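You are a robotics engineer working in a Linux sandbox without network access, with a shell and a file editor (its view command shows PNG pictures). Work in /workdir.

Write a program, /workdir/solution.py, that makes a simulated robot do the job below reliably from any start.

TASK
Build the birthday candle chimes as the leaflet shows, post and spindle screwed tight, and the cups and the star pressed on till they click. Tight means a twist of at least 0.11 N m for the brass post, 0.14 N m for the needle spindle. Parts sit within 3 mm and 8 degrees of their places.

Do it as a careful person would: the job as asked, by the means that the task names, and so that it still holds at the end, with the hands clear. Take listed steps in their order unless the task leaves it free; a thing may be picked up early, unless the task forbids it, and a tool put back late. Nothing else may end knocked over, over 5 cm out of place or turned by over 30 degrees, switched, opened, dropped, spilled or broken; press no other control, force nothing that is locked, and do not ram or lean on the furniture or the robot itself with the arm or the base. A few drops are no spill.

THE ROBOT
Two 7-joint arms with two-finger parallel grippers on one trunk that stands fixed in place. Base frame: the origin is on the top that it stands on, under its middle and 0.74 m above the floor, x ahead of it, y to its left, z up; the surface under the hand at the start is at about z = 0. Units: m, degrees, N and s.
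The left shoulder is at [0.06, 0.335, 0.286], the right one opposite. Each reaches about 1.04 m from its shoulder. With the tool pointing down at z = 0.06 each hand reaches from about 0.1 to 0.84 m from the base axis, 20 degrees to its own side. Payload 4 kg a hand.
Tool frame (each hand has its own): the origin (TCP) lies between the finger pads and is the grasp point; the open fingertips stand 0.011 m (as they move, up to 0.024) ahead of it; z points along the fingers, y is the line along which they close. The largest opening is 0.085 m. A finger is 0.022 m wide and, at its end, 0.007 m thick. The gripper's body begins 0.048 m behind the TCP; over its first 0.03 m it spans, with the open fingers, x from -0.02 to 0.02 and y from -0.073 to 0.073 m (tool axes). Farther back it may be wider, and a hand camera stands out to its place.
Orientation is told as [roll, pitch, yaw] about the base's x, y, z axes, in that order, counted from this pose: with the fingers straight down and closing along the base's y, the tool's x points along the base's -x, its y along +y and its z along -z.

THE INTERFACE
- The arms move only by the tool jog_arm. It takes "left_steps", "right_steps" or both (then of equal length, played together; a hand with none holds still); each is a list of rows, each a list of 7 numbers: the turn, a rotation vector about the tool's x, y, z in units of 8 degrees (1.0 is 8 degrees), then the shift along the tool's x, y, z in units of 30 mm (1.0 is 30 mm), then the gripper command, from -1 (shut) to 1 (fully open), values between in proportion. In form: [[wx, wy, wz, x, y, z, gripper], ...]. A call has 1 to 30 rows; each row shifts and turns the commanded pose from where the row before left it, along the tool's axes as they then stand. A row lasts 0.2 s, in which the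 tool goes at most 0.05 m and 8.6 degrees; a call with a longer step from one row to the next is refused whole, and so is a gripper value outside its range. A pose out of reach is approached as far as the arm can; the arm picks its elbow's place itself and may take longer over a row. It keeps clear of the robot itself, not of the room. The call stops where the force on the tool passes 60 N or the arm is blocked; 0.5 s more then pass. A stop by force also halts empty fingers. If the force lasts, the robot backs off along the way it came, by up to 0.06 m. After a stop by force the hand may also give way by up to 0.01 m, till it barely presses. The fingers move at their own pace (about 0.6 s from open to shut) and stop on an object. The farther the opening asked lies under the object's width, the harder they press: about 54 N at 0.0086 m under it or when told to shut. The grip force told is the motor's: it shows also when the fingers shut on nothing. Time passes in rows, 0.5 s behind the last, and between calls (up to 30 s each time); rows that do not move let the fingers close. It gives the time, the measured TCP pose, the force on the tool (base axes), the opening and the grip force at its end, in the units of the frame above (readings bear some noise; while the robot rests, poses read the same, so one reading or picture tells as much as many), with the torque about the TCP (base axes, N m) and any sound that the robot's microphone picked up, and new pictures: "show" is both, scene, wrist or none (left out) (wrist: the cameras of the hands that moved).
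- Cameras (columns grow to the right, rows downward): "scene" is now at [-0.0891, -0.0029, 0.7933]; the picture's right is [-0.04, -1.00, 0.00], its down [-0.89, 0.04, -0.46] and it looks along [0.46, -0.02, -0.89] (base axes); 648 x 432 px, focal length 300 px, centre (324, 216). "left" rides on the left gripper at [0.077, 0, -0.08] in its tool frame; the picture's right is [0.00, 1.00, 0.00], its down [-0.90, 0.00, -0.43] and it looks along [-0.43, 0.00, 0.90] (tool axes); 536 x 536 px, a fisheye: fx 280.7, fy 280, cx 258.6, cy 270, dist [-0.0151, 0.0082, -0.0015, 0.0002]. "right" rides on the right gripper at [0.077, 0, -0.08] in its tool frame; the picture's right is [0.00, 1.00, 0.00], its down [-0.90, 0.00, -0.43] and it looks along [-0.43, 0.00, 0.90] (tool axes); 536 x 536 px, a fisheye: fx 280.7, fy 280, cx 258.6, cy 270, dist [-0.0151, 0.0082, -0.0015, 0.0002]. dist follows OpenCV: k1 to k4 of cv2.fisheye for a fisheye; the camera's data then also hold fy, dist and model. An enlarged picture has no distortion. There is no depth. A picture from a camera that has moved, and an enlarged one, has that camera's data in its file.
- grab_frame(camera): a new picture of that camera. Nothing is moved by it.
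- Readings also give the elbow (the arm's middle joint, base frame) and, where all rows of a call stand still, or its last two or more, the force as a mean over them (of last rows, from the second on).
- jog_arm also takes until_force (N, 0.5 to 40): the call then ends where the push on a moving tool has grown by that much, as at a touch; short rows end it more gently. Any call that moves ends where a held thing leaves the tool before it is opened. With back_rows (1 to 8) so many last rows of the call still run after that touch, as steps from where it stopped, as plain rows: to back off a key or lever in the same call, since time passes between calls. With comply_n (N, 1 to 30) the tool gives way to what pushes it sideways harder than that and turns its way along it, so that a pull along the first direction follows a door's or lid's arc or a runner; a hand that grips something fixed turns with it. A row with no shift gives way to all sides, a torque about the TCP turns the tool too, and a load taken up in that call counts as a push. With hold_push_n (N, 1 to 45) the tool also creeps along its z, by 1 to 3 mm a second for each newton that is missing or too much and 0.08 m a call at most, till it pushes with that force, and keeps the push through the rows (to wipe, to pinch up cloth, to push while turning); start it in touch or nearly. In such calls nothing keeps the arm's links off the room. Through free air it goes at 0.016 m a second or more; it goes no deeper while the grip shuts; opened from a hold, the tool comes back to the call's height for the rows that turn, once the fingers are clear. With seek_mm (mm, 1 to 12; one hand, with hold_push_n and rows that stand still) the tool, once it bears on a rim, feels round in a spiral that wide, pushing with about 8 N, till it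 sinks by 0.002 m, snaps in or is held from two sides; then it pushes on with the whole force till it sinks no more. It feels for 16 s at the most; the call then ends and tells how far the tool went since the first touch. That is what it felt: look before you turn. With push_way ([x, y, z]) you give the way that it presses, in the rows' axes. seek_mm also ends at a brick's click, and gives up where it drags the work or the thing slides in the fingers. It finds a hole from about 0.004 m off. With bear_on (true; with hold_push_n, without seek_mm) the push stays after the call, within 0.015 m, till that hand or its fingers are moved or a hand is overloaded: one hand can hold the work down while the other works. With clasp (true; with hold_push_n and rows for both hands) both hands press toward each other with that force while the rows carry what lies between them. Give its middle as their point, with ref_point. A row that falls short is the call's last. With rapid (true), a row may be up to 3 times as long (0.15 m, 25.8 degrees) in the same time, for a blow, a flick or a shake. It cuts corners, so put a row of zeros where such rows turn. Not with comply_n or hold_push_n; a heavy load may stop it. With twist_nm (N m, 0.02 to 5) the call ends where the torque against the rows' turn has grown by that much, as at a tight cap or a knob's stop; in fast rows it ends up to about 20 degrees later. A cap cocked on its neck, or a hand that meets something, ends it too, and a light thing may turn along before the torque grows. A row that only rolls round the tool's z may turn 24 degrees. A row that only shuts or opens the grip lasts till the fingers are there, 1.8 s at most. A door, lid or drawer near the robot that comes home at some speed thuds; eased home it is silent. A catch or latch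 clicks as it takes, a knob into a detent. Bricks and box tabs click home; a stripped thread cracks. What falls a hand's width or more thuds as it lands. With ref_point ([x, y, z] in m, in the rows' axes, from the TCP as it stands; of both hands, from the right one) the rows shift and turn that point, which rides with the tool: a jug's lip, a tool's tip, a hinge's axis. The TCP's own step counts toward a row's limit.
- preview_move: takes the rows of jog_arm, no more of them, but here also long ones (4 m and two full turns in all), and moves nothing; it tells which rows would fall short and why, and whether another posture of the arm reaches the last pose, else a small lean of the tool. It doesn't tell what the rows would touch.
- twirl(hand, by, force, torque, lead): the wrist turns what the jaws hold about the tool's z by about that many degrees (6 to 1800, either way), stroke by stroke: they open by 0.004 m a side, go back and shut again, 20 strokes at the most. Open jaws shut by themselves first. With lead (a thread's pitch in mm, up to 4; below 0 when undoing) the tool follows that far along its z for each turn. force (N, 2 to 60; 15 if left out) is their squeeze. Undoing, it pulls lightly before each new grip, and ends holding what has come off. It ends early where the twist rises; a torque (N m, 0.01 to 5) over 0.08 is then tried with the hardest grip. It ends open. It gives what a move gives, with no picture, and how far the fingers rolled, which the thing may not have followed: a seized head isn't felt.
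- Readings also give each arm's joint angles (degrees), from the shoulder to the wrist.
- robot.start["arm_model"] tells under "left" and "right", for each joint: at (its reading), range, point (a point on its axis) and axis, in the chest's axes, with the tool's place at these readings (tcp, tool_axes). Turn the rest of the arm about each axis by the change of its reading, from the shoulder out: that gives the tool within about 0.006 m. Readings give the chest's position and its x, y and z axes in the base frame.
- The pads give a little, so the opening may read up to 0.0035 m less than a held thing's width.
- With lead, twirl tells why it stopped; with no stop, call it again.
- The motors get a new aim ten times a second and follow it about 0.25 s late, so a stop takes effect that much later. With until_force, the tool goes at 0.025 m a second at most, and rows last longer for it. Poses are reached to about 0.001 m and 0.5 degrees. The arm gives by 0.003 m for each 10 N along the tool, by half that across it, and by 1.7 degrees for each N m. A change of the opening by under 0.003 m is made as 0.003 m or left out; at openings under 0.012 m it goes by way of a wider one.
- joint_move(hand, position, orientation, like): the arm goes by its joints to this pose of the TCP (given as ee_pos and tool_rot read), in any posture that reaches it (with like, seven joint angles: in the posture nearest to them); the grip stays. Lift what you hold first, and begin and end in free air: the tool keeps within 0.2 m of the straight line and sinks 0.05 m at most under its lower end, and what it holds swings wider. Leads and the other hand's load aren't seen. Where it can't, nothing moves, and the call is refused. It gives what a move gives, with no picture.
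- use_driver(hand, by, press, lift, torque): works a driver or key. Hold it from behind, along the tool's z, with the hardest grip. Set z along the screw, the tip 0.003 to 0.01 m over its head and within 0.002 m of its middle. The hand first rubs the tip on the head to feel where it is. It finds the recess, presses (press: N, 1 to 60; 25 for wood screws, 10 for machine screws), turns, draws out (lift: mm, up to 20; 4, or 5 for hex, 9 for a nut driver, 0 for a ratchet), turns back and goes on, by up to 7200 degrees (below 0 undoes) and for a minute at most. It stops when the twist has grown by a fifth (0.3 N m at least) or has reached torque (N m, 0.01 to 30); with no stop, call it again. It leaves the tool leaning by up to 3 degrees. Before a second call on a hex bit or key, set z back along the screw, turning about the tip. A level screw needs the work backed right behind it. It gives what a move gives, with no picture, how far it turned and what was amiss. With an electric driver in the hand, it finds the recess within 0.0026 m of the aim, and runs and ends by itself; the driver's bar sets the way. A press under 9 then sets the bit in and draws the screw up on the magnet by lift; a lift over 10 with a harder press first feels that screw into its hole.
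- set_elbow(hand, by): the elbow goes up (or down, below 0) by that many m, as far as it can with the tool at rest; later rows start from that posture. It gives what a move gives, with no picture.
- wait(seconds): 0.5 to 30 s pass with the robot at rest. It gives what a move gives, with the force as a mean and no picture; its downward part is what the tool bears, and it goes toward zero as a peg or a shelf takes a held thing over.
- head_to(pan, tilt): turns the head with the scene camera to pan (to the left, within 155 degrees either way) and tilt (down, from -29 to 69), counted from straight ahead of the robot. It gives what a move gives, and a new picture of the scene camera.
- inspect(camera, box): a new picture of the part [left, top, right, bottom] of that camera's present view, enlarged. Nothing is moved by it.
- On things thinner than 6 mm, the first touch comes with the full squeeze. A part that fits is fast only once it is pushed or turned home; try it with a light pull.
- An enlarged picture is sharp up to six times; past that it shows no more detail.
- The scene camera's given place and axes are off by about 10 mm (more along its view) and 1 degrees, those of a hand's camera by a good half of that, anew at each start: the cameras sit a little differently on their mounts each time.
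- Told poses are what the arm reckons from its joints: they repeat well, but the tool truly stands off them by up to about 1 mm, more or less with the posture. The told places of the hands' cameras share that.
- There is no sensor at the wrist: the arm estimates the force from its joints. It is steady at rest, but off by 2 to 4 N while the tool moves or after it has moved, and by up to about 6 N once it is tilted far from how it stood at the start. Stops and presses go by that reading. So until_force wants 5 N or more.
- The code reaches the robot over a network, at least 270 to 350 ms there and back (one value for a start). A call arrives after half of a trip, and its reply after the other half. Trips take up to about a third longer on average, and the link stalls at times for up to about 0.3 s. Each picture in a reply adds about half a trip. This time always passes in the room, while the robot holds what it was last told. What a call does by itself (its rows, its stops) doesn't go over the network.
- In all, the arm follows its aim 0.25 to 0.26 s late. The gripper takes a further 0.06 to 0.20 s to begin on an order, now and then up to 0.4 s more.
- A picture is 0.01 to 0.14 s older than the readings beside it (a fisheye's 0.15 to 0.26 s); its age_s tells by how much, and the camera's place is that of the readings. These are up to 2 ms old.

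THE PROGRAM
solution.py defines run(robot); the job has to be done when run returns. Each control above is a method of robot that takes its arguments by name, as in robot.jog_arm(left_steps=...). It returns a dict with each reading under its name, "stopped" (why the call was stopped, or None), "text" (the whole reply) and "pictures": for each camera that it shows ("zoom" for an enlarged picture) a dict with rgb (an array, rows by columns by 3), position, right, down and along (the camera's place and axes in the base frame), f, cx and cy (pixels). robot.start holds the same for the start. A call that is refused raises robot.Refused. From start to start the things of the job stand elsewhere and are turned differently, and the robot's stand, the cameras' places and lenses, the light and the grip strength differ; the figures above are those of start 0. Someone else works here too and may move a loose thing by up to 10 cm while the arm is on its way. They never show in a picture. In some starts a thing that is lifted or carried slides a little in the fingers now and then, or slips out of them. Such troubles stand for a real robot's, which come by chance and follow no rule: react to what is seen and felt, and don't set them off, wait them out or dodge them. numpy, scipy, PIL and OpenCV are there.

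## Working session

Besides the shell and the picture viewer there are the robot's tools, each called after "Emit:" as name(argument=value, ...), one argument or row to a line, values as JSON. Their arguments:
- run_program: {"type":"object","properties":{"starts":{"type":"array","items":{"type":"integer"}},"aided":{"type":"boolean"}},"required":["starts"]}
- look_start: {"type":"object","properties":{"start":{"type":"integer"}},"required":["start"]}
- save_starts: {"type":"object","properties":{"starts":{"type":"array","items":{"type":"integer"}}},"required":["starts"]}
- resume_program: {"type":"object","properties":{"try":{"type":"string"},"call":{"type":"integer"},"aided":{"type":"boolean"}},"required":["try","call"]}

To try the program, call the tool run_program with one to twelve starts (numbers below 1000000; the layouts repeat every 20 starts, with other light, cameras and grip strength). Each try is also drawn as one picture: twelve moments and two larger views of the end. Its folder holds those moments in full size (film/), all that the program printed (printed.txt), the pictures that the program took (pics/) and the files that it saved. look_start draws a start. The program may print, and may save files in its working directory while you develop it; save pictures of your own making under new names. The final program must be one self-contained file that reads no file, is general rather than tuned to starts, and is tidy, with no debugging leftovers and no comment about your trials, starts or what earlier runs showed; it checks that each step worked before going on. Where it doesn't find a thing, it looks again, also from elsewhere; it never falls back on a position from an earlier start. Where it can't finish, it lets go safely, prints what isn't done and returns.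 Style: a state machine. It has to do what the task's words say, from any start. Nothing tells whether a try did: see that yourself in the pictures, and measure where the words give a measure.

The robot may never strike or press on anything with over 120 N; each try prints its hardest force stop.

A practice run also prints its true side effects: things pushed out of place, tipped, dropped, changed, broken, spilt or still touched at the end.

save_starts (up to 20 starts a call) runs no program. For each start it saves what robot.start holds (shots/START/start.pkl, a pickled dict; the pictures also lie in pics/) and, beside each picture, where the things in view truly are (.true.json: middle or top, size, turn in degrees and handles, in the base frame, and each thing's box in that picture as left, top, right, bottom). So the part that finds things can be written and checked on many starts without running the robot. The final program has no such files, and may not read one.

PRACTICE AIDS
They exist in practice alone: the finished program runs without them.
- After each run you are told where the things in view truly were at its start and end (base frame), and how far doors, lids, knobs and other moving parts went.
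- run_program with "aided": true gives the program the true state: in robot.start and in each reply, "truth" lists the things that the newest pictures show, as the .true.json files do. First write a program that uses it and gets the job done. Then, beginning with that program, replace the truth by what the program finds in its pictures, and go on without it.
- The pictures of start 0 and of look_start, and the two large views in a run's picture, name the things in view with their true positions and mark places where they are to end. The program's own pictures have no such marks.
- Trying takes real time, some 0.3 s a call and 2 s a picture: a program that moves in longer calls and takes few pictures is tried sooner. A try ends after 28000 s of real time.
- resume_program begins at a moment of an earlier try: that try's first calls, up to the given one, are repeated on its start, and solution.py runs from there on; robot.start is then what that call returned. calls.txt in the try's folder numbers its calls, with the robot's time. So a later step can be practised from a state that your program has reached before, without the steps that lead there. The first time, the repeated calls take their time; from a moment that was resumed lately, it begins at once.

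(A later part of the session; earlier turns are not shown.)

Emit:
run_program(
  starts=[40,41,42,43,44,45,46,47,48,49,50,51],
  aided=true,
)

```text
start 40: the program ran to its end; ended at 1831 s after 1016 calls; force stops 0; side effects: none; picture: runs/025_start40/film.png
truly, at the start (base frame, m): blue chime base middle [0.216, 0.05, 0.019], turned 171.0 degrees; red chime candle middle [0.358, 0.387, 0.051], turned -88.0 degrees; red chime candle middle [0.361, 0.327, 0.051], turned -88.0 degrees; red chime candle middle [0.363, 0.267, 0.051], turned -88.0 degrees; red chime candle middle [0.365, 0.207, 0.051], turned -88.0 degrees; steel bell bracket middle [0.256, -0.177, 0.039], turned -97.0 degrees; copper bell middle [0.468, -0.134, 0.016], turned 99.0 degrees; copper bell middle [0.199, -0.207, 0.016], turned 64.0 degrees; brass vane wheel middle [0.416, -0.301, 0.053], turned -91.0 degrees; brass candle cup middle [0.197, 0.421, 0.017], turned 106.0 degrees; brass candle cup middle [0.348, 0.437, 0.015], turned -27.0 degrees; brass candle cup middle [0.182, 0.217, 0.017], turned 95.0 degrees; brass candle cup middle [0.441, 0.328, 0.017], turned -118.0 degrees; brass post middle [0.346, -0.143, 0.061], turned -97.0 degrees; needle spindle middle [0.234, -0.419, 0.008], turned 11.0 degrees; yellow star middle [0.313, -0.151, 0.018], turned 92.0 degrees
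truly, at the end (base frame, m): blue chime base middle [0.215, 0.047, 0.019], turned 172.0 degrees; red chime candle middle [0.167, 0.011, 0.071], turned -172.0 degrees; red chime candle middle [0.251, -0.001, 0.071], turned -171.0 degrees; red chime candle middle [0.262, 0.083, 0.071], turned -139.0 degrees; red chime candle middle [0.178, 0.095, 0.071], turned -140.0 degrees; steel bell bracket middle [0.215, 0.047, 0.123], turned -99.0 degrees; copper bell middle [0.209, 0.003, 0.124], turned -99.0 degrees; copper bell middle [0.222, 0.091, 0.124], turned 129.0 degrees; brass vane wheel middle [0.417, -0.301, 0.053], turned -91.0 degrees; brass candle cup middle [0.167, 0.011, 0.03], turned 39.0 degrees; brass candle cup middle [0.263, 0.083, 0.03], turned 78.0 degrees; brass candle cup middle [0.251, -0.001, 0.03], turned 72.0 degrees; brass candle cup middle [0.179, 0.095, 0.03], turned 144.0 degrees; brass post middle [0.215, 0.047, 0.075], turned -59.0 degrees; needle spindle middle [0.215, 0.047, 0.158], turned 0.0 degrees; yellow star middle [0.313, -0.151, 0.018], turned 92.0 degrees
carry: the spindle has left the fingers
carry: the bell has left the fingers
insert: the bell does not go in
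find: no bell lies where one was expected
Not done: bell, 1 of 2.
Not done: wheel, 1 of 1.
Not done: star, 1 of 1.
end 1831s pos1 cup4 can4 bra1 spi1 bel1 whe0 sta0

start 41: the program ran to its end; ended at 1749 s after 839 calls; force stops 0; side effects: none; picture: runs/025_start41/film.png
truly, at the start (base frame, m): blue chime base middle [0.384, -0.153, 0.019], turned -97.0 degrees; red chime candle middle [0.318, 0.194, 0.051], turned -108.0 degrees; red chime candle middle [0.3, 0.137, 0.051], turned -108.0 degrees; red chime candle middle [0.281, 0.08, 0.051], turned -108.0 degrees; red chime candle middle [0.262, 0.023, 0.051], turned -108.0 degrees; steel bell bracket middle [0.25, -0.353, 0.039], turned -91.0 degrees; copper bell middle [0.25, -0.198, 0.01], turned -64.0 degrees; copper bell middle [0.413, -0.422, 0.022], turned 28.0 degrees; brass vane wheel middle [0.365, -0.531, 0.053], turned -17.0 degrees; brass candle cup middle [0.478, 0.099, 0.017], turned -126.0 degrees; brass candle cup middle [0.14, 0.068, 0.015], turned -120.0 degrees; brass candle cup middle [0.235, -0.046, 0.017], turned -103.0 degrees; brass candle cup middle [0.375, 0.229, 0.017], turned 147.0 degrees; brass post middle [0.336, -0.31, 0.061], turned -91.0 degrees; needle spindle middle [0.185, -0.224, 0.008], turned -82.0 degrees; yellow star middle [0.209, -0.277, 0.006], turned -60.0 degrees
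truly, at the end (base frame, m): blue chime base middle [0.384, -0.151, 0.019], turned -99.0 degrees; red chime candle middle [0.336, -0.187, 0.071], turned -158.0 degrees; red chime candle middle [0.349, -0.103, 0.071], turned -119.0 degrees; red chime candle middle [0.42, -0.2, 0.071], turned -162.0 degrees; red chime candle middle [0.433, -0.115, 0.071], turned -147.0 degrees; steel bell bracket middle [0.385, -0.151, 0.123], turned -98.0 degrees; copper bell middle [0.379, -0.194, 0.124], turned -164.0 degrees; copper bell middle [0.391, -0.107, 0.124], turned 69.0 degrees; brass vane wheel middle [0.384, -0.151, 0.175], turned 173.0 degrees; brass candle cup middle [0.42, -0.2, 0.03], turned -151.0 degrees; brass candle cup middle [0.336, -0.187, 0.03], turned -156.0 degrees; brass candle cup middle [0.433, -0.116, 0.03], turned -141.0 degrees; brass candle cup middle [0.349, -0.103, 0.03], turned 124.0 degrees; brass post middle [0.384, -0.151, 0.075], turned -72.0 degrees; needle spindle middle [0.384, -0.151, 0.158], turned 117.0 degrees; yellow star middle [0.384, -0.15, 0.238], turned 83.0 degrees
pick: the cup has left the fingers
carry: the candle has left the fingers
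carry: the candle has left the fingers
carry: the bell has left the fingers
carry: the bell has left the fingers
pick: the fingers closed to 37 mm instead of 42 mm
end 1749s pos1 cup4 can4 bra1 spi1 bel2 whe1 sta1

start 42: the program ran to its end; ended at 2118 s after 971 calls; force stops 0; side effects: none; picture: runs/025_start42/film.png
truly, at the start (base frame, m): blue chime base middle [0.219, -0.095, 0.019], turned -86.0 degrees; red chime candle middle [0.317, 0.223, 0.051], turned -96.0 degrees; red chime candle middle [0.31, 0.163, 0.051], turned -96.0 degrees; red chime candle middle [0.304, 0.104, 0.051], turned -96.0 degrees; red chime candle middle [0.297, 0.044, 0.051], turned -96.0 degrees; steel bell bracket middle [0.206, -0.344, 0.039], turned -94.0 degrees; copper bell middle [0.117, -0.255, 0.01], turned -47.0 degrees; copper bell middle [0.139, -0.501, 0.01], turned 93.0 degrees; brass vane wheel middle [0.313, -0.471, 0.065], turned -94.0 degrees; brass candle cup middle [0.208, 0.321, 0.017], turned -61.0 degrees; brass candle cup middle [0.362, 0.141, 0.017], turned -92.0 degrees; brass candle cup middle [0.426, 0.146, 0.017], turned -23.0 degrees; brass candle cup middle [0.137, 0.097, 0.017], turned 0.0 degrees; brass post middle [0.294, -0.305, 0.061], turned -94.0 degrees; needle spindle middle [0.415, -0.465, 0.015], turned 34.0 degrees; yellow star middle [0.444, -0.068, 0.006], turned 131.0 degrees
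truly, at the end (base frame, m): blue chime base middle [0.218, -0.096, 0.019], turned -93.0 degrees; red chime candle middle [0.262, -0.056, 0.071], turned -85.0 degrees; red chime candle middle [0.178, -0.051, 0.071], turned 94.0 degrees; red chime candle middle [0.173, -0.136, 0.071], turned -129.0 degrees; red chime candle middle [0.258, -0.141, 0.071], turned -114.0 degrees; steel bell bracket middle [0.218, -0.095, 0.123], turned -94.0 degrees; copper bell middle [0.221, -0.052, 0.124], turned -5.0 degrees; copper bell middle [0.215, -0.139, 0.124], turned 74.0 degrees; brass vane wheel middle [0.217, -0.096, 0.175], turned 42.0 degrees; brass candle cup middle [0.262, -0.056, 0.03], turned -64.0 degrees; brass candle cup middle [0.173, -0.136, 0.03], turned 30.0 degrees; brass candle cup middle [0.258, -0.14, 0.03], turned -72.0 degrees; brass candle cup middle [0.177, -0.051, 0.03], turned 13.0 degrees; brass post middle [0.218, -0.096, 0.075], turned -67.0 degrees; needle spindle middle [0.218, -0.096, 0.158], turned 78.0 degrees; yellow star middle [0.217, -0.095, 0.238], turned 87.0 degrees
approach: the cup is no longer there
carry: the cup has left the fingers
carry: the cup has left the fingers
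carry: the cup has left the fingers
carry: the candle has left the fingers
end 2118s pos1 cup4 can4 bra1 spi1 bel2 whe1 sta1

start 43: the program ran to its end; ended at 1375 s after 641 calls; force stops 0; side effects: none; picture: runs/025_start43/film.png
truly, at the start (base frame, m): blue chime base middle [0.211, 0.054, 0.019], turned 87.0 degrees; red chime candle middle [0.33, 0.4, 0.051], turned -112.0 degrees; red chime candle middle [0.308, 0.344, 0.051], turned -112.0 degrees; red chime candle middle [0.286, 0.288, 0.051], turned -112.0 degrees; red chime candle middle [0.264, 0.233, 0.051], turned -112.0 degrees; steel bell bracket middle [0.267, -0.176, 0.039], turned -98.0 degrees; copper bell middle [0.224, -0.334, 0.022], turned 9.0 degrees; copper bell middle [0.417, -0.176, 0.022], turned -155.0 degrees; brass vane wheel middle [0.44, -0.333, 0.053], turned 98.0 degrees; brass candle cup middle [0.45, 0.141, 0.017], turned 121.0 degrees; brass candle cup middle [0.161, 0.332, 0.015], turned -101.0 degrees; brass candle cup middle [0.43, 0.304, 0.017], turned 169.0 degrees; brass candle cup middle [0.428, 0.396, 0.017], turned 89.0 degrees; brass post middle [0.358, -0.143, 0.061], turned -98.0 degrees; needle spindle middle [0.383, 0.117, 0.008], turned 77.0 degrees; yellow star middle [0.157, -0.297, 0.006], turned 162.0 degrees
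truly, at the end (base frame, m): blue chime base middle [0.21, 0.055, 0.019], turned 87.0 degrees; red chime candle middle [0.255, 0.095, 0.071], turned 170.0 degrees; red chime candle middle [0.251, 0.01, 0.071], turned -175.0 degrees; red chime candle middle [0.166, 0.015, 0.071], turned -100.0 degrees; red chime candle middle [0.237, 0.035, 0.028], turned -87.0 degrees; steel bell bracket middle [0.267, -0.176, 0.039], turned -98.0 degrees; copper bell middle [0.224, -0.334, 0.022], turned 9.0 degrees; copper bell middle [0.417, -0.176, 0.022], turned -155.0 degrees; brass vane wheel middle [0.44, -0.333, 0.053], turned 98.0 degrees; brass candle cup middle [0.255, 0.096, 0.03], turned 88.0 degrees; brass candle cup middle [0.251, 0.011, 0.03], turned -92.0 degrees; brass candle cup middle [0.17, 0.1, 0.03], turned 125.0 degrees; brass candle cup middle [0.166, 0.015, 0.03], turned -4.0 degrees; brass post middle [0.21, 0.055, 0.075], turned -86.0 degrees; needle spindle middle [0.386, 0.107, 0.008], turned -66.0 degrees; yellow star middle [0.157, -0.297, 0.006], turned 162.0 degrees
approach: the cup is no longer there
carry: the candle has left the fingers
plan: there is no way to grasp the candle
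Not done: candle, 1 of 4.
Not done: bracket, 1 of 1.
Not done: spindle, 1 of 1.
Not done: bell, 2 of 2.
Not done: wheel, 1 of 1.
Not done: star, 1 of 1.
end 1374s pos1 cup4 can3 bra0 spi0 bel0 whe0 sta0

start 44: the program ran to its end; ended at 1891 s after 907 calls; force stops 0; side effects: none; picture: runs/025_start44/film.png
truly, at the start (base frame, m): blue chime base middle [0.177, 0.052, 0.019], turned -156.0 degrees; red chime candle middle [0.359, 0.39, 0.051], turned -90.0 degrees; red chime candle middle [0.359, 0.33, 0.051], turned -90.0 degrees; red chime candle middle [0.359, 0.27, 0.051], turned -90.0 degrees; red chime candle middle [0.359, 0.21, 0.051], turned -90.0 degrees; steel bell bracket middle [0.265, -0.16, 0.039], turned -87.0 degrees; copper bell middle [0.174, -0.361, 0.01], turned -22.0 degrees; copper bell middle [0.19, -0.187, 0.01], turned 82.0 degrees; brass vane wheel middle [0.448, -0.286, 0.053], turned -25.0 degrees; brass candle cup middle [0.369, 0.462, 0.017], turned -161.0 degrees; brass candle cup middle [0.417, 0.383, 0.017], turned 46.0 degrees; brass candle cup middle [0.418, 0.271, 0.017], turned -8.0 degrees; brass candle cup middle [0.209, 0.453, 0.017], turned -16.0 degrees; brass post middle [0.347, -0.111, 0.061], turned -87.0 degrees; needle spindle middle [0.471, 0.19, 0.008], turned 9.0 degrees; yellow star middle [0.394, -0.106, 0.018], turned 71.0 degrees
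truly, at the end (base frame, m): blue chime base middle [0.178, 0.055, 0.019], turned -155.0 degrees; red chime candle middle [0.158, -0.002, 0.071], turned -170.0 degrees; red chime candle middle [0.235, 0.035, 0.071], turned -140.0 degrees; red chime candle middle [0.122, 0.075, 0.071], turned -171.0 degrees; red chime candle middle [0.199, 0.112, 0.071], turned 172.0 degrees; steel bell bracket middle [0.179, 0.055, 0.123], turned -63.0 degrees; copper bell middle [0.198, 0.016, 0.124], turned 55.0 degrees; copper bell middle [0.159, 0.094, 0.124], turned 79.0 degrees; brass vane wheel middle [0.178, 0.055, 0.175], turned 113.0 degrees; brass candle cup middle [0.235, 0.035, 0.03], turned 119.0 degrees; brass candle cup middle [0.122, 0.075, 0.03], turned 57.0 degrees; brass candle cup middle [0.199, 0.112, 0.03], turned -73.0 degrees; brass candle cup middle [0.158, -0.001, 0.03], turned -66.0 degrees; brass post middle [0.178, 0.055, 0.075], turned -62.0 degrees; needle spindle middle [0.178, 0.055, 0.158], turned 50.0 degrees; yellow star middle [0.178, 0.055, 0.238], turned -65.0 degrees
carry: the candle has left the fingers
insert: the candle does not go in
carry: the candle has left the fingers
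carry: the candle has left the fingers
carry: the bell has left the fingers
end 1891s pos1 cup4 can4 bra1 spi1 bel2 whe1 sta1

start 45: the program ran to its end; ended at 1872 s after 884 calls; force stops 0; side effects: none; picture: runs/025_start45/film.png
truly, at the start (base frame, m): blue chime base middle [0.253, 0.047, 0.019], turned -178.0 degrees; red chime candle middle [0.315, 0.37, 0.051], turned -90.0 degrees; red chime candle middle [0.315, 0.31, 0.051], turned -90.0 degrees; red chime candle middle [0.314, 0.25, 0.051], turned -90.0 degrees; red chime candle middle [0.314, 0.19, 0.051], turned -90.0 degrees; steel bell bracket middle [0.209, -0.15, 0.039], turned -90.0 degrees; copper bell middle [0.344, -0.133, 0.022], turned 177.0 degrees; copper bell middle [0.287, -0.386, 0.01], turned 158.0 degrees; brass vane wheel middle [0.39, -0.309, 0.053], turned 12.0 degrees; brass candle cup middle [0.419, 0.294, 0.017], turned -105.0 degrees; brass candle cup middle [0.408, 0.372, 0.017], turned -105.0 degrees; brass candle cup middle [0.154, 0.245, 0.017], turned -159.0 degrees; brass candle cup middle [0.18, 0.478, 0.017], turned 45.0 degrees; brass post middle [0.294, -0.105, 0.061], turned -90.0 degrees; needle spindle middle [0.138, -0.107, 0.008], turned -123.0 degrees; yellow star middle [0.19, -0.318, 0.018], turned 149.0 degrees
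truly, at the end (base frame, m): blue chime base middle [0.252, 0.047, 0.019], turned 180.0 degrees; red chime candle middle [0.209, 0.005, 0.071], turned 180.0 degrees; red chime candle middle [0.295, 0.089, 0.071], turned -135.0 degrees; red chime candle middle [0.21, 0.09, 0.071], turned -135.0 degrees; red chime candle middle [0.294, 0.005, 0.071], turned -140.0 degrees; steel bell bracket middle [0.253, 0.047, 0.123], turned -90.0 degrees; copper bell middle [0.253, 0.091, 0.124], turned -153.0 degrees; copper bell middle [0.253, 0.004, 0.124], turned -172.0 degrees; brass vane wheel middle [0.393, 0.061, 0.043], turned 29.0 degrees; brass candle cup middle [0.21, 0.09, 0.03], turned -161.0 degrees; brass candle cup middle [0.295, 0.09, 0.03], turned 180.0 degrees; brass candle cup middle [0.295, 0.005, 0.03], turned 141.0 degrees; brass candle cup middle [0.21, 0.005, 0.03], turned 78.0 degrees; brass post middle [0.252, 0.047, 0.075], turned -74.0 degrees; needle spindle middle [0.252, 0.047, 0.158], turned 0.0 degrees; yellow star middle [0.19, -0.319, 0.018], turned 149.0 degrees
carry: the bracket has left the fingers
carry: the spindle has left the fingers
carry: the wheel has left the fingers
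Not done: wheel, 1 of 1.
Not done: star, 1 of 1.
end 1872s pos1 cup4 can4 bra1 spi1 bel2 whe0 sta0

start 46: the program ran to its end; ended at 1752 s after 835 calls; force stops 0; side effects: none; picture: runs/025_start46/film.png
truly, at the start (base frame, m): blue chime base middle [0.358, -0.059, 0.019], turned -14.0 degrees; red chime candle middle [0.36, 0.279, 0.051], turned -89.0 degrees; red chime candle middle [0.361, 0.219, 0.051], turned -89.0 degrees; red chime candle middle [0.363, 0.159, 0.051], turned -89.0 degrees; red chime candle middle [0.364, 0.099, 0.051], turned -89.0 degrees; steel bell bracket middle [0.247, -0.25, 0.039], turned -90.0 degrees; copper bell middle [0.174, -0.321, 0.01], turned 173.0 degrees; copper bell middle [0.404, -0.252, 0.022], turned 160.0 degrees; brass vane wheel middle [0.181, -0.43, 0.053], turned 94.0 degrees; brass candle cup middle [0.225, 0.326, 0.017], turned -155.0 degrees; brass candle cup middle [0.214, 0.257, 0.017], turned 90.0 degrees; brass candle cup middle [0.295, 0.35, 0.017], turned 9.0 degrees; brass candle cup middle [0.419, 0.143, 0.017], turned -121.0 degrees; brass post middle [0.332, -0.204, 0.06], turned -90.0 degrees; needle spindle middle [0.336, -0.326, 0.02], turned -9.0 degrees; yellow star middle [0.206, -0.068, 0.006], turned 65.0 degrees
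truly, at the end (base frame, m): blue chime base middle [0.353, -0.058, 0.019], turned -15.0 degrees; red chime candle middle [0.301, -0.088, 0.071], turned -149.0 degrees; red chime candle middle [0.405, -0.029, 0.071], turned -119.0 degrees; red chime candle middle [0.383, -0.111, 0.071], turned -120.0 degrees; red chime candle middle [0.324, -0.006, 0.071], turned -92.0 degrees; steel bell bracket middle [0.353, -0.058, 0.123], turned -106.0 degrees; copper bell middle [0.341, -0.101, 0.124], turned -171.0 degrees; copper bell middle [0.366, -0.016, 0.124], turned -141.0 degrees; brass vane wheel middle [0.353, -0.058, 0.175], turned 164.0 degrees; brass candle cup middle [0.383, -0.111, 0.03], turned 175.0 degrees; brass candle cup middle [0.301, -0.088, 0.03], turned 16.0 degrees; brass candle cup middle [0.406, -0.029, 0.03], turned 68.0 degrees; brass candle cup middle [0.324, -0.006, 0.03], turned 119.0 degrees; brass post middle [0.353, -0.058, 0.075], turned -90.0 degrees; needle spindle middle [0.353, -0.058, 0.158], turned 33.0 degrees; yellow star middle [0.354, -0.058, 0.238], turned 74.0 degrees
carry: the cup has left the fingers
carry: the candle has left the fingers
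carry: the candle has left the fingers
carry: the spindle has left the fingers
end 1752s pos1 cup4 can4 bra1 spi1 bel2 whe1 sta1

start 47: the program ran to its end; ended at 1710 s after 847 calls; force stops 0; side effects: none; picture: runs/025_start47/film.png
truly, at the start (base frame, m): blue chime base middle [0.314, -0.05, 0.019], turned -90.0 degrees; red chime candle middle [0.353, 0.308, 0.051], turned -90.0 degrees; red chime candle middle [0.353, 0.248, 0.051], turned -90.0 degrees; red chime candle middle [0.353, 0.188, 0.051], turned -90.0 degrees; red chime candle middle [0.353, 0.128, 0.051], turned -90.0 degrees; steel bell bracket middle [0.295, -0.251, 0.039], turned -90.0 degrees; copper bell middle [0.179, -0.147, 0.01], turned 155.0 degrees; copper bell middle [0.178, -0.344, 0.01], turned 5.0 degrees; brass vane wheel middle [0.405, -0.425, 0.053], turned -76.0 degrees; brass candle cup middle [0.194, -0.016, 0.017], turned -71.0 degrees; brass candle cup middle [0.434, 0.252, 0.017], turned -131.0 degrees; brass candle cup middle [0.431, 0.317, 0.017], turned -42.0 degrees; brass candle cup middle [0.192, 0.298, 0.017], turned -154.0 degrees; brass post middle [0.38, -0.206, 0.061], turned -90.0 degrees; needle spindle middle [0.438, -0.006, 0.008], turned -3.0 degrees; yellow star middle [0.451, -0.273, 0.018], turned -165.0 degrees
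truly, at the end (base frame, m): blue chime base middle [0.313, -0.046, 0.019], turned -95.0 degrees; red chime candle middle [0.267, -0.084, 0.071], turned -155.0 degrees; red chime candle middle [0.359, -0.008, 0.071], turned -126.0 degrees; red chime candle middle [0.351, -0.092, 0.071], turned -126.0 degrees; red chime candle middle [0.275, 0.0, 0.071], turned -88.0 degrees; steel bell bracket middle [0.313, -0.046, 0.123], turned -97.0 degrees; copper bell middle [0.308, -0.091, 0.124], turned 162.0 degrees; copper bell middle [0.319, -0.002, 0.124], turned 59.0 degrees; brass vane wheel middle [0.314, -0.046, 0.175], turned 36.0 degrees; brass candle cup middle [0.359, -0.008, 0.03], turned -91.0 degrees; brass candle cup middle [0.275, 0.0, 0.03], turned -167.0 degrees; brass candle cup middle [0.267, -0.084, 0.03], turned -107.0 degrees; brass candle cup middle [0.352, -0.092, 0.03], turned 170.0 degrees; brass post middle [0.313, -0.046, 0.075], turned -88.0 degrees; needle spindle middle [0.313, -0.046, 0.158], turned 66.0 degrees; yellow star middle [0.314, -0.046, 0.238], turned 83.0 degrees
carry: the cup has left the fingers
carry: the candle has left the fingers
carry: the candle has left the fingers
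carry: the wheel has left the fingers
end 1710s pos1 cup4 can4 bra1 spi1 bel2 whe1 sta1

start 48: the program ran to its end; ended at 1836 s after 888 calls; force stops 0; side effects: none; picture: runs/025_start48/film.png
truly, at the start (base frame, m): blue chime base middle [0.258, 0.05, 0.019], turned 83.0 degrees; red chime candle middle [0.39, 0.424, 0.051], turned -94.0 degrees; red chime candle middle [0.386, 0.365, 0.051], turned -94.0 degrees; red chime candle middle [0.382, 0.305, 0.051], turned -94.0 degrees; red chime candle middle [0.378, 0.245, 0.051], turned -94.0 degrees; steel bell bracket middle [0.275, -0.171, 0.039], turned -87.0 degrees; copper bell middle [0.196, -0.193, 0.01], turned -118.0 degrees; copper bell middle [0.18, -0.093, 0.01], turned -175.0 degrees; brass vane wheel middle [0.37, -0.371, 0.053], turned 8.0 degrees; brass candle cup middle [0.439, 0.307, 0.015], turned -140.0 degrees; brass candle cup middle [0.205, 0.373, 0.017], turned -177.0 degrees; brass candle cup middle [0.178, 0.222, 0.017], turned -2.0 degrees; brass candle cup middle [0.431, 0.071, 0.017], turned -64.0 degrees; brass post middle [0.357, -0.122, 0.061], turned -87.0 degrees; needle spindle middle [0.171, -0.231, 0.008], turned 107.0 degrees; yellow star middle [0.439, -0.006, 0.006], turned -54.0 degrees
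truly, at the end (base frame, m): blue chime base middle [0.258, 0.052, 0.019], turned 82.0 degrees; red chime candle middle [0.294, 0.004, 0.071], turned 168.0 degrees; red chime candle middle [0.221, 0.1, 0.071], turned -147.0 degrees; red chime candle middle [0.21, 0.016, 0.071], turned -147.0 degrees; red chime candle middle [0.305, 0.089, 0.071], turned -130.0 degrees; steel bell bracket middle [0.258, 0.052, 0.123], turned -98.0 degrees; copper bell middle [0.264, 0.095, 0.124], turned -66.0 degrees; copper bell middle [0.252, 0.008, 0.124], turned -168.0 degrees; brass vane wheel middle [0.258, 0.052, 0.175], turned 37.0 degrees; brass candle cup middle [0.222, 0.1, 0.03], turned 130.0 degrees; brass candle cup middle [0.306, 0.089, 0.03], turned 107.0 degrees; brass candle cup middle [0.294, 0.005, 0.03], turned -41.0 degrees; brass candle cup middle [0.21, 0.016, 0.03], turned -101.0 degrees; brass post middle [0.258, 0.052, 0.075], turned -64.0 degrees; needle spindle middle [0.258, 0.052, 0.158], turned -123.0 degrees; yellow star middle [0.258, 0.052, 0.238], turned -98.0 degrees
carry: the cup has left the fingers
carry: the cup has left the fingers
carry: the spindle has left the fingers
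carry: the spindle has left the fingers
find: no spindle lies where one was expected
end 1836s pos1 cup4 can4 bra1 spi1 bel2 whe1 sta1

start 49: the program ran to its end; ended at 1092 s after 465 calls; force stops 0; side effects: none; picture: runs/025_start49/film.png
truly, at the start (base frame, m): blue chime base middle [0.194, 0.044, 0.019], turned 171.0 degrees; red chime candle middle [0.377, 0.369, 0.051], turned -92.0 degrees; red chime candle middle [0.374, 0.309, 0.051], turned -92.0 degrees; red chime candle middle [0.372, 0.249, 0.051], turned -92.0 degrees; red chime candle middle [0.37, 0.189, 0.051], turned -92.0 degrees; steel bell bracket middle [0.284, -0.156, 0.039], turned -96.0 degrees; copper bell middle [0.192, -0.159, 0.01], turned -33.0 degrees; copper bell middle [0.209, -0.323, 0.01], turned 40.0 degrees; brass vane wheel middle [0.385, -0.356, 0.053], turned 22.0 degrees; brass candle cup middle [0.173, 0.218, 0.017], turned 164.0 degrees; brass candle cup middle [0.378, 0.058, 0.017], turned -4.0 degrees; brass candle cup middle [0.202, 0.382, 0.017], turned 121.0 degrees; brass candle cup middle [0.37, 0.469, 0.017], turned 171.0 degrees; brass post middle [0.373, -0.12, 0.061], turned -96.0 degrees; needle spindle middle [0.402, -0.195, 0.02], turned -49.0 degrees; yellow star middle [0.411, -0.05, 0.006], turned 6.0 degrees
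truly, at the end (base frame, m): blue chime base middle [0.194, 0.043, 0.019], turned 170.0 degrees; red chime candle middle [0.377, 0.369, 0.051], turned -92.0 degrees; red chime candle middle [0.374, 0.309, 0.051], turned -92.0 degrees; red chime candle middle [0.372, 0.249, 0.051], turned -92.0 degrees; red chime candle middle [0.37, 0.189, 0.051], turned -92.0 degrees; steel bell bracket middle [0.284, -0.156, 0.039], turned -96.0 degrees; copper bell middle [0.192, -0.159, 0.01], turned -33.0 degrees; copper bell middle [0.209, -0.323, 0.01], turned 40.0 degrees; brass vane wheel middle [0.385, -0.356, 0.053], turned 23.0 degrees; brass candle cup middle [0.145, 0.008, 0.03], turned 138.0 degrees; brass candle cup middle [0.45, 0.073, 0.017], turned 145.0 degrees; brass candle cup middle [0.228, -0.006, 0.03], turned 51.0 degrees; brass candle cup middle [0.243, 0.078, 0.031], turned 71.0 degrees; brass post middle [0.194, 0.043, 0.075], turned -76.0 degrees; needle spindle middle [0.402, -0.195, 0.02], turned -49.0 degrees; yellow star middle [0.411, -0.05, 0.006], turned 6.0 degrees
carry: the cup has left the fingers
Not done: cup, 2 of 4.
Not done: candle, 4 of 4.
Not done: bracket, 1 of 1.
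Not done: spindle, 1 of 1.
Not done: bell, 2 of 2.
Not done: wheel, 1 of 1.
Not done: star, 1 of 1.
end 1092s pos1 cup2 can0 bra0 spi0 bel0 whe0 sta0

start 50: the program ran to its end; ended at 2012 s after 936 calls; force stops 0; side effects: none; picture: runs/025_start50/film.png
truly, at the start (base frame, m): blue chime base middle [0.239, -0.099, 0.019], turned -94.0 degrees; red chime candle middle [0.306, 0.244, 0.051], turned -94.0 degrees; red chime candle middle [0.302, 0.185, 0.051], turned -94.0 degrees; red chime candle middle [0.298, 0.125, 0.051], turned -94.0 degrees; red chime candle middle [0.295, 0.065, 0.051], turned -94.0 degrees; steel bell bracket middle [0.186, -0.293, 0.039], turned -91.0 degrees; copper bell middle [0.37, -0.207, 0.01], turned -170.0 degrees; copper bell middle [0.428, -0.374, 0.01], turned 180.0 degrees; brass vane wheel middle [0.327, -0.478, 0.053], turned -13.0 degrees; brass candle cup middle [0.381, 0.063, 0.017], turned 151.0 degrees; brass candle cup middle [0.117, 0.095, 0.017], turned -23.0 degrees; brass candle cup middle [0.398, -0.116, 0.017], turned 44.0 degrees; brass candle cup middle [0.212, 0.338, 0.017], turned -138.0 degrees; brass post middle [0.272, -0.25, 0.061], turned -91.0 degrees; needle spindle middle [0.283, -0.323, 0.02], turned -6.0 degrees; yellow star middle [0.199, -0.532, 0.006], turned -127.0 degrees
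truly, at the end (base frame, m): blue chime base middle [0.237, -0.102, 0.019], turned -96.0 degrees; red chime candle middle [0.191, -0.14, 0.071], turned -145.0 degrees; red chime candle middle [0.199, -0.055, 0.071], turned -129.0 degrees; red chime candle middle [0.283, -0.064, 0.071], turned -101.0 degrees; red chime candle middle [0.275, -0.148, 0.071], turned -88.0 degrees; steel bell bracket middle [0.237, -0.102, 0.123], turned -96.0 degrees; copper bell middle [0.232, -0.146, 0.124], turned -127.0 degrees; copper bell middle [0.242, -0.059, 0.124], turned -96.0 degrees; brass vane wheel middle [0.237, -0.101, 0.175], turned 175.0 degrees; brass candle cup middle [0.275, -0.148, 0.03], turned 6.0 degrees; brass candle cup middle [0.283, -0.063, 0.03], turned -59.0 degrees; brass candle cup middle [0.199, -0.055, 0.03], turned 66.0 degrees; brass candle cup middle [0.19, -0.14, 0.03], turned -179.0 degrees; brass post middle [0.237, -0.102, 0.075], turned -90.0 degrees; needle spindle middle [0.237, -0.102, 0.158], turned -56.0 degrees; yellow star middle [0.236, -0.101, 0.238], turned 85.0 degrees
carry: the post has left the fingers
pick: the cup has left the fingers
pick: the cup has left the fingers
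carry: the cup has left the fingers
carry: the cup has left the fingers
carry: the bell has left the fingers
pick: the fingers closed to 19 mm instead of 23 mm
end 2012s pos1 cup4 can4 bra1 spi1 bel2 whe1 sta1

start 51: the program ran to its end; ended at 1861 s after 918 calls; force stops 0; side effects: ch spindle was dropped, not set down; ch fan was dropped, not set down; picture: runs/025_start51/film.png
truly, at the start (base frame, m): blue chime base middle [0.286, -0.03, 0.019], turned -177.0 degrees; red chime candle middle [0.359, 0.29, 0.051], turned -90.0 degrees; red chime candle middle [0.359, 0.23, 0.051], turned -90.0 degrees; red chime candle middle [0.359, 0.17, 0.051], turned -90.0 degrees; red chime candle middle [0.359, 0.11, 0.051], turned -90.0 degrees; steel bell bracket middle [0.269, -0.274, 0.039], turned -86.0 degrees; copper bell middle [0.189, -0.315, 0.01], turned -25.0 degrees; copper bell middle [0.166, -0.398, 0.01], turned 127.0 degrees; brass vane wheel middle [0.457, -0.375, 0.053], turned 154.0 degrees; brass candle cup middle [0.443, 0.293, 0.017], turned 43.0 degrees; brass candle cup middle [0.186, 0.199, 0.017], turned 162.0 degrees; brass candle cup middle [0.207, 0.124, 0.017], turned 14.0 degrees; brass candle cup middle [0.256, 0.34, 0.015], turned 133.0 degrees; brass post middle [0.35, -0.223, 0.061], turned -86.0 degrees; needle spindle middle [0.175, -0.237, 0.008], turned -4.0 degrees; yellow star middle [0.473, 0.024, 0.006], turned 117.0 degrees
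truly, at the end (base frame, m): blue chime base middle [0.283, -0.03, 0.019], turned -179.0 degrees; red chime candle middle [0.24, 0.011, 0.071], turned -158.0 degrees; red chime candle middle [0.324, 0.012, 0.071], turned -135.0 degrees; red chime candle middle [0.326, -0.072, 0.071], turned -140.0 degrees; red chime candle middle [0.241, -0.074, 0.071], turned -120.0 degrees; steel bell bracket middle [0.283, -0.03, 0.123], turned -89.0 degrees; copper bell middle [0.284, -0.074, 0.124], turned 20.0 degrees; copper bell middle [0.283, 0.013, 0.124], turned -95.0 degrees; brass vane wheel middle [0.283, -0.03, 0.175], turned 135.0 degrees; brass candle cup middle [0.326, -0.072, 0.03], turned -16.0 degrees; brass candle cup middle [0.241, -0.073, 0.03], turned 132.0 degrees; brass candle cup middle [0.325, 0.013, 0.03], turned -15.0 degrees; brass candle cup middle [0.24, 0.012, 0.03], turned -119.0 degrees; brass post middle [0.283, -0.03, 0.075], turned -70.0 degrees; needle spindle middle [0.283, -0.03, 0.158], turned 80.0 degrees; yellow star middle [0.283, -0.03, 0.238], turned 90.0 degrees
carry: the candle has left the fingers
carry: the spindle has left the fingers
carry: the spindle has left the fingers
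drag: the left arm finds no way there
find: no spindle lies where one was expected
carry: the wheel has left the fingers
end 1860s pos1 cup4 can4 bra1 spi1 bel2 whe1 sta1
```

```bash
cd /workdir; for s in 40 43 45 49; do echo "=== $s"; grep -n "DROP" runs/025_start$s/trace.txt; n=$(grep -n "DROP" runs/025_start$s/trace.txt | tail -1 | cut -d: -f1); tail -n +$n runs/025_start$s/trace.txt | cut -c1-140 | head -22; done
```

```text
=== 40
100:DROP spindle at [ 249. -298.  184.] call 461
121:DROP bell at [223.  92. 226.] call 598
DROP bell at [223.  92. 226.] call 598
 1223 #596 l carry    bell     cpu 0.3  -> TROUBLE the bell has left the fingers
 1231 #600 l recover  bell     cpu 0.1  -> REVIEW
 1234 #602 l review   bell     cpu 7.0 bas0.27 bas0.59 bas0.26 bas0.28 bas0.28 bas0.25 bas0.27 -> CHOOSE
 1238 #605 r choose   bell     cpu 0.1  -> FIND
 1251 #607 r find     bell     cpu 2.2 bel0.86 bel0.72 bel0.72 bel0.41 bel0.73 bel0.73 bel0.40 -> PLAN
 1259 #613 r plan     bell     cpu 3.6 cost 2.4 -> APPROACH
 1259 #615 r approach bell     cpu 1.2 bel0.65 bel0.65 bel0.31 bel0.68 -> PICK
 1272 #619 r pick     bell     cpu 0.0  -> CARRY
 1281 #622 r carry    bell     cpu 0.8 bas0.61 -> INSERT
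 1287 #625 r insert   bell     cpu 1.7 bra0.42 bel0.58 bel0.62 bra0.40 bel0.58 bel0.63 bra0.42 -> TROUBLE the bell does not go in
 1331 #644 r recover  bell     cpu 0.0  -> SET_DOWN
 1335 #646 r set_down bell     cpu 2.1  -> REVIEW
 1349 #651 r review   bell     cpu 6.0 bas0.29 bas0.59 bas0.31 bas0.31 bas0.32 bas0.30 bas0.30 -> CHOOSE
 1354 #654 l choose   bell     cpu 0.1  -> FIND
 1366 #656 l find     bell     cpu 1.5 bel0.42 bel0.39 bel0.16 bel0.14 bel0.15 bel0.34 bel0.31 -> TROUBLE no bell lies where one was expecte
 1373 #660 l recover  bell     cpu 0.0  -> REVIEW
 1379 #662 l review   bell     cpu 4.5 bas0.27 bas0.59 bas0.28 bas0.27 bas0.29 bas0.26 bas0.26 -> CHOOSE
 1381 #665 l choose   bell     cpu 0.0  -> FIND
 1381 #665 l find     bell     cpu 2.0 bel0.77 bel0.84 bel0.83 bel0.83 bel0.79 bel0.40 bel0.36 -> PLAN
 1390 #671 l plan     bell     cpu 1.7 cost 1.6 -> APPROACH
 1390 #673 l approach bell     cpu 0.8 bel0.65 bel0.65 bel0.53 bel0.76 -> PICK
=== 43
81:DROP candle at [186.  34. 203.] call 393
DROP candle at [186.  34. 203.] call 393
  755 #391 l carry    candle   cpu 0.3  -> TROUBLE the candle has left the fingers
  762 #395 l recover  candle   cpu 0.1  -> REVIEW
  765 #397 l review   candle   cpu 6.4 bas0.46 bas0.72 bas0.46 bas0.46 bas0.43 bas0.45 bas0.47 -> CHOOSE
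  769 #400 l choose   candle   cpu 0.0  -> FIND
  769 #400 l find     candle   cpu 1.8 can0.44 can0.38 can0.69 can0.81 can0.42 can0.38 can0.69 -> PLAN
  778 #405 l plan     candle   cpu 5.6 cost 0.8 -> APPROACH
  778 #407 l approach candle   cpu 1.0 can0.69 can0.29 can0.28 can0.65 can0.83 -> PICK
  792 #411 l pick     candle   cpu 0.0  -> CARRY
  800 #414 l carry    candle   cpu 0.8 bas0.64 -> INSERT
  804 #417 l insert   candle   cpu 0.7 can0.79 can0.81 cup0.84 -> CHECK
  820 #426 l check    candle   cpu 0.2 can0.86 -> CHOOSE
  820 #427 l choose   candle   cpu 0.0  -> FIND
  820 #427 l find     candle   cpu 1.4 can0.46 can0.43 can0.69 can0.77 can0.46 can0.42 can0.10 -> PLAN
  825 #432 l plan     candle   cpu 4.8 cost 0.1 -> APPROACH
  825 #434 l approach candle   cpu 0.9 can0.85 can0.34 can0.33 can0.73 can0.90 -> PICK
  837 #438 l pick     candle   cpu 0.0  -> CARRY
  845 #441 l carry    candle   cpu 0.8 bas0.66 -> INSERT
  849 #444 l insert   candle   cpu 0.7 can0.82 can0.84 cup0.81 -> CHECK
  861 #451 l check    candle   cpu 0.2 can0.88 -> CHOOSE
  861 #452 l choose   candle   cpu 0.0  -> FIND
  861 #452 l find     candle   cpu 3.7 can0.79 can0.68 can0.45 can0.57 can0.87 can0.85 can0.82 -> PLAN
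=== 45
92:DROP bracket at [235. -63. 169.] call 455
109:DROP spindle at [ 154. -125.  106.] call 504
153:DROP wheel at [270.  34. 276.] call 703
DROP wheel at [270.  34. 276.] call 703
 1356 #701 r carry    wheel    cpu 0.2  -> TROUBLE the wheel has left the fingers
 1363 #705 r recover  wheel    cpu 0.1  -> REVIEW
 1366 #707 r review   wheel    cpu 6.3 bas0.25 bas0.64 bas0.26 bas0.23 bas0.25 bas0.22 bas0.21 -> CHOOSE
 1369 #710 r choose   wheel    cpu 0.0  -> FIND
 1369 #710 r find     wheel    cpu10.0 whe0.09 whe0.12 whe0.11 whe0.10 whe0.68 whe0.67 whe0.66 -> PLAN
 1378 #715 r plan     wheel    cpu 3.3  -> DRAG
 1378 #715 r drag     wheel    cpu 1.1  -> REVIEW
 1413 #724 r review   wheel    cpu 7.2 bas0.25 bas0.63 bas0.25 bas0.23 bas0.24 bas0.22 bas0.21 -> CHOOSE
 1418 #727 l choose   wheel    cpu 0.2  -> FIND
 1431 #729 l find     wheel    cpu 8.8 whe0.16 whe0.18 whe0.16 whe0.15 whe0.65 whe0.66 whe0.47 -> PLAN
 1437 #734 l plan     wheel    cpu 4.2  -> DRAG
 1437 #734 l drag     wheel    cpu 1.3  -> REVIEW
 1473 #743 l review   wheel    cpu 7.4 bas0.25 bas0.64 bas0.26 bas0.24 bas0.24 bas0.23 bas0.22 -> CHOOSE
 1476 #746 l choose   wheel    cpu 0.0  -> FIND
 1476 #746 l find     wheel    cpu 9.0 whe0.14 whe0.11 whe0.16 whe0.13 whe0.67 whe0.67 whe0.55 -> PLAN
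 1487 #751 l plan     wheel    cpu 4.0  -> DRAG
 1487 #751 l drag     wheel    cpu 1.2  -> REVIEW
 1522 #760 l review   wheel    cpu 6.0 bas0.24 bas0.66 bas0.26 bas0.24 bas0.24 bas0.23 bas0.22 -> CHOOSE
 1525 #763 l choose   wheel    cpu 0.0  -> FIND
 1525 #763 l find     wheel    cpu 8.2 whe0.14 whe0.12 whe0.14 whe0.13 whe0.66 whe0.66 whe0.42 -> PLAN
 1534 #768 l plan     wheel    cpu 3.9  -> DRAG
=== 49
40:DROP cup at [244.  77. 155.] call 243
DROP cup at [244.  77. 155.] call 243
  464 #241 l carry    cup      cpu 0.2  -> TROUBLE the cup has left the fingers
  472 #245 l recover  cup      cpu 0.1  -> REVIEW
  476 #247 l review   cup      cpu 4.0 bas0.58 bas0.77 bas0.59 bas0.59 bas0.58 bas0.58 bas0.60 -> CHOOSE
  480 #250 l choose   cup      cpu 0.0  -> FIND
  480 #250 l find     cup      cpu 2.6 cup0.62 cup0.76 cup0.75 cup0.75 cup0.74 cup0.74 cup0.74 -> PLAN
  488 #255 l plan     cup      cpu11.7 cost 0.1* -> APPROACH
  488 #256 l approach cup      cpu 1.7 cup0.76 cup0.76 cup0.71 cup0.86 -> PICK
  509 #260 l pick     cup      cpu 0.0  -> SET_DOWN
  518 #263 l set_down cup      cpu 2.7  -> REVIEW
  530 #268 l review   cup      cpu 4.5 bas0.61 bas0.78 bas0.60 bas0.60 bas0.58 bas0.59 bas0.59 -> CHOOSE
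  535 #271 l choose   cup      cpu 0.0  -> FIND
  535 #271 l find     cup      cpu 3.1 cup0.60 cup0.76 cup0.76 cup0.76 cup0.75 cup0.75 cup0.75 -> PLAN
  544 #276 l plan     cup      cpu10.4 cost 0.1* -> APPROACH
  544 #277 l approach cup      cpu 1.7 cup0.69 cup0.69 cup0.65 cup0.84 -> PICK
  565 #281 l pick     cup      cpu 0.0  -> SET_DOWN
  574 #284 l set_down cup      cpu 2.9  -> REVIEW
  588 #289 l review   cup      cpu 4.6 bas0.60 bas0.77 bas0.60 bas0.60 bas0.58 bas0.59 bas0.60 -> CHOOSE
  595 #292 l choose   cup      cpu 0.0  -> FIND
  595 #292 l find     cup      cpu 2.9 cup0.63 cup0.73 cup0.73 cup0.73 cup0.73 cup0.73 cup0.73 -> PLAN
  603 #297 l plan     cup      cpu12.3 cost 0.1* -> APPROACH
  603 #298 l approach cup      cpu 1.7 cup0.67 cup0.68 cup0.67 cup0.85 -> PICK
```

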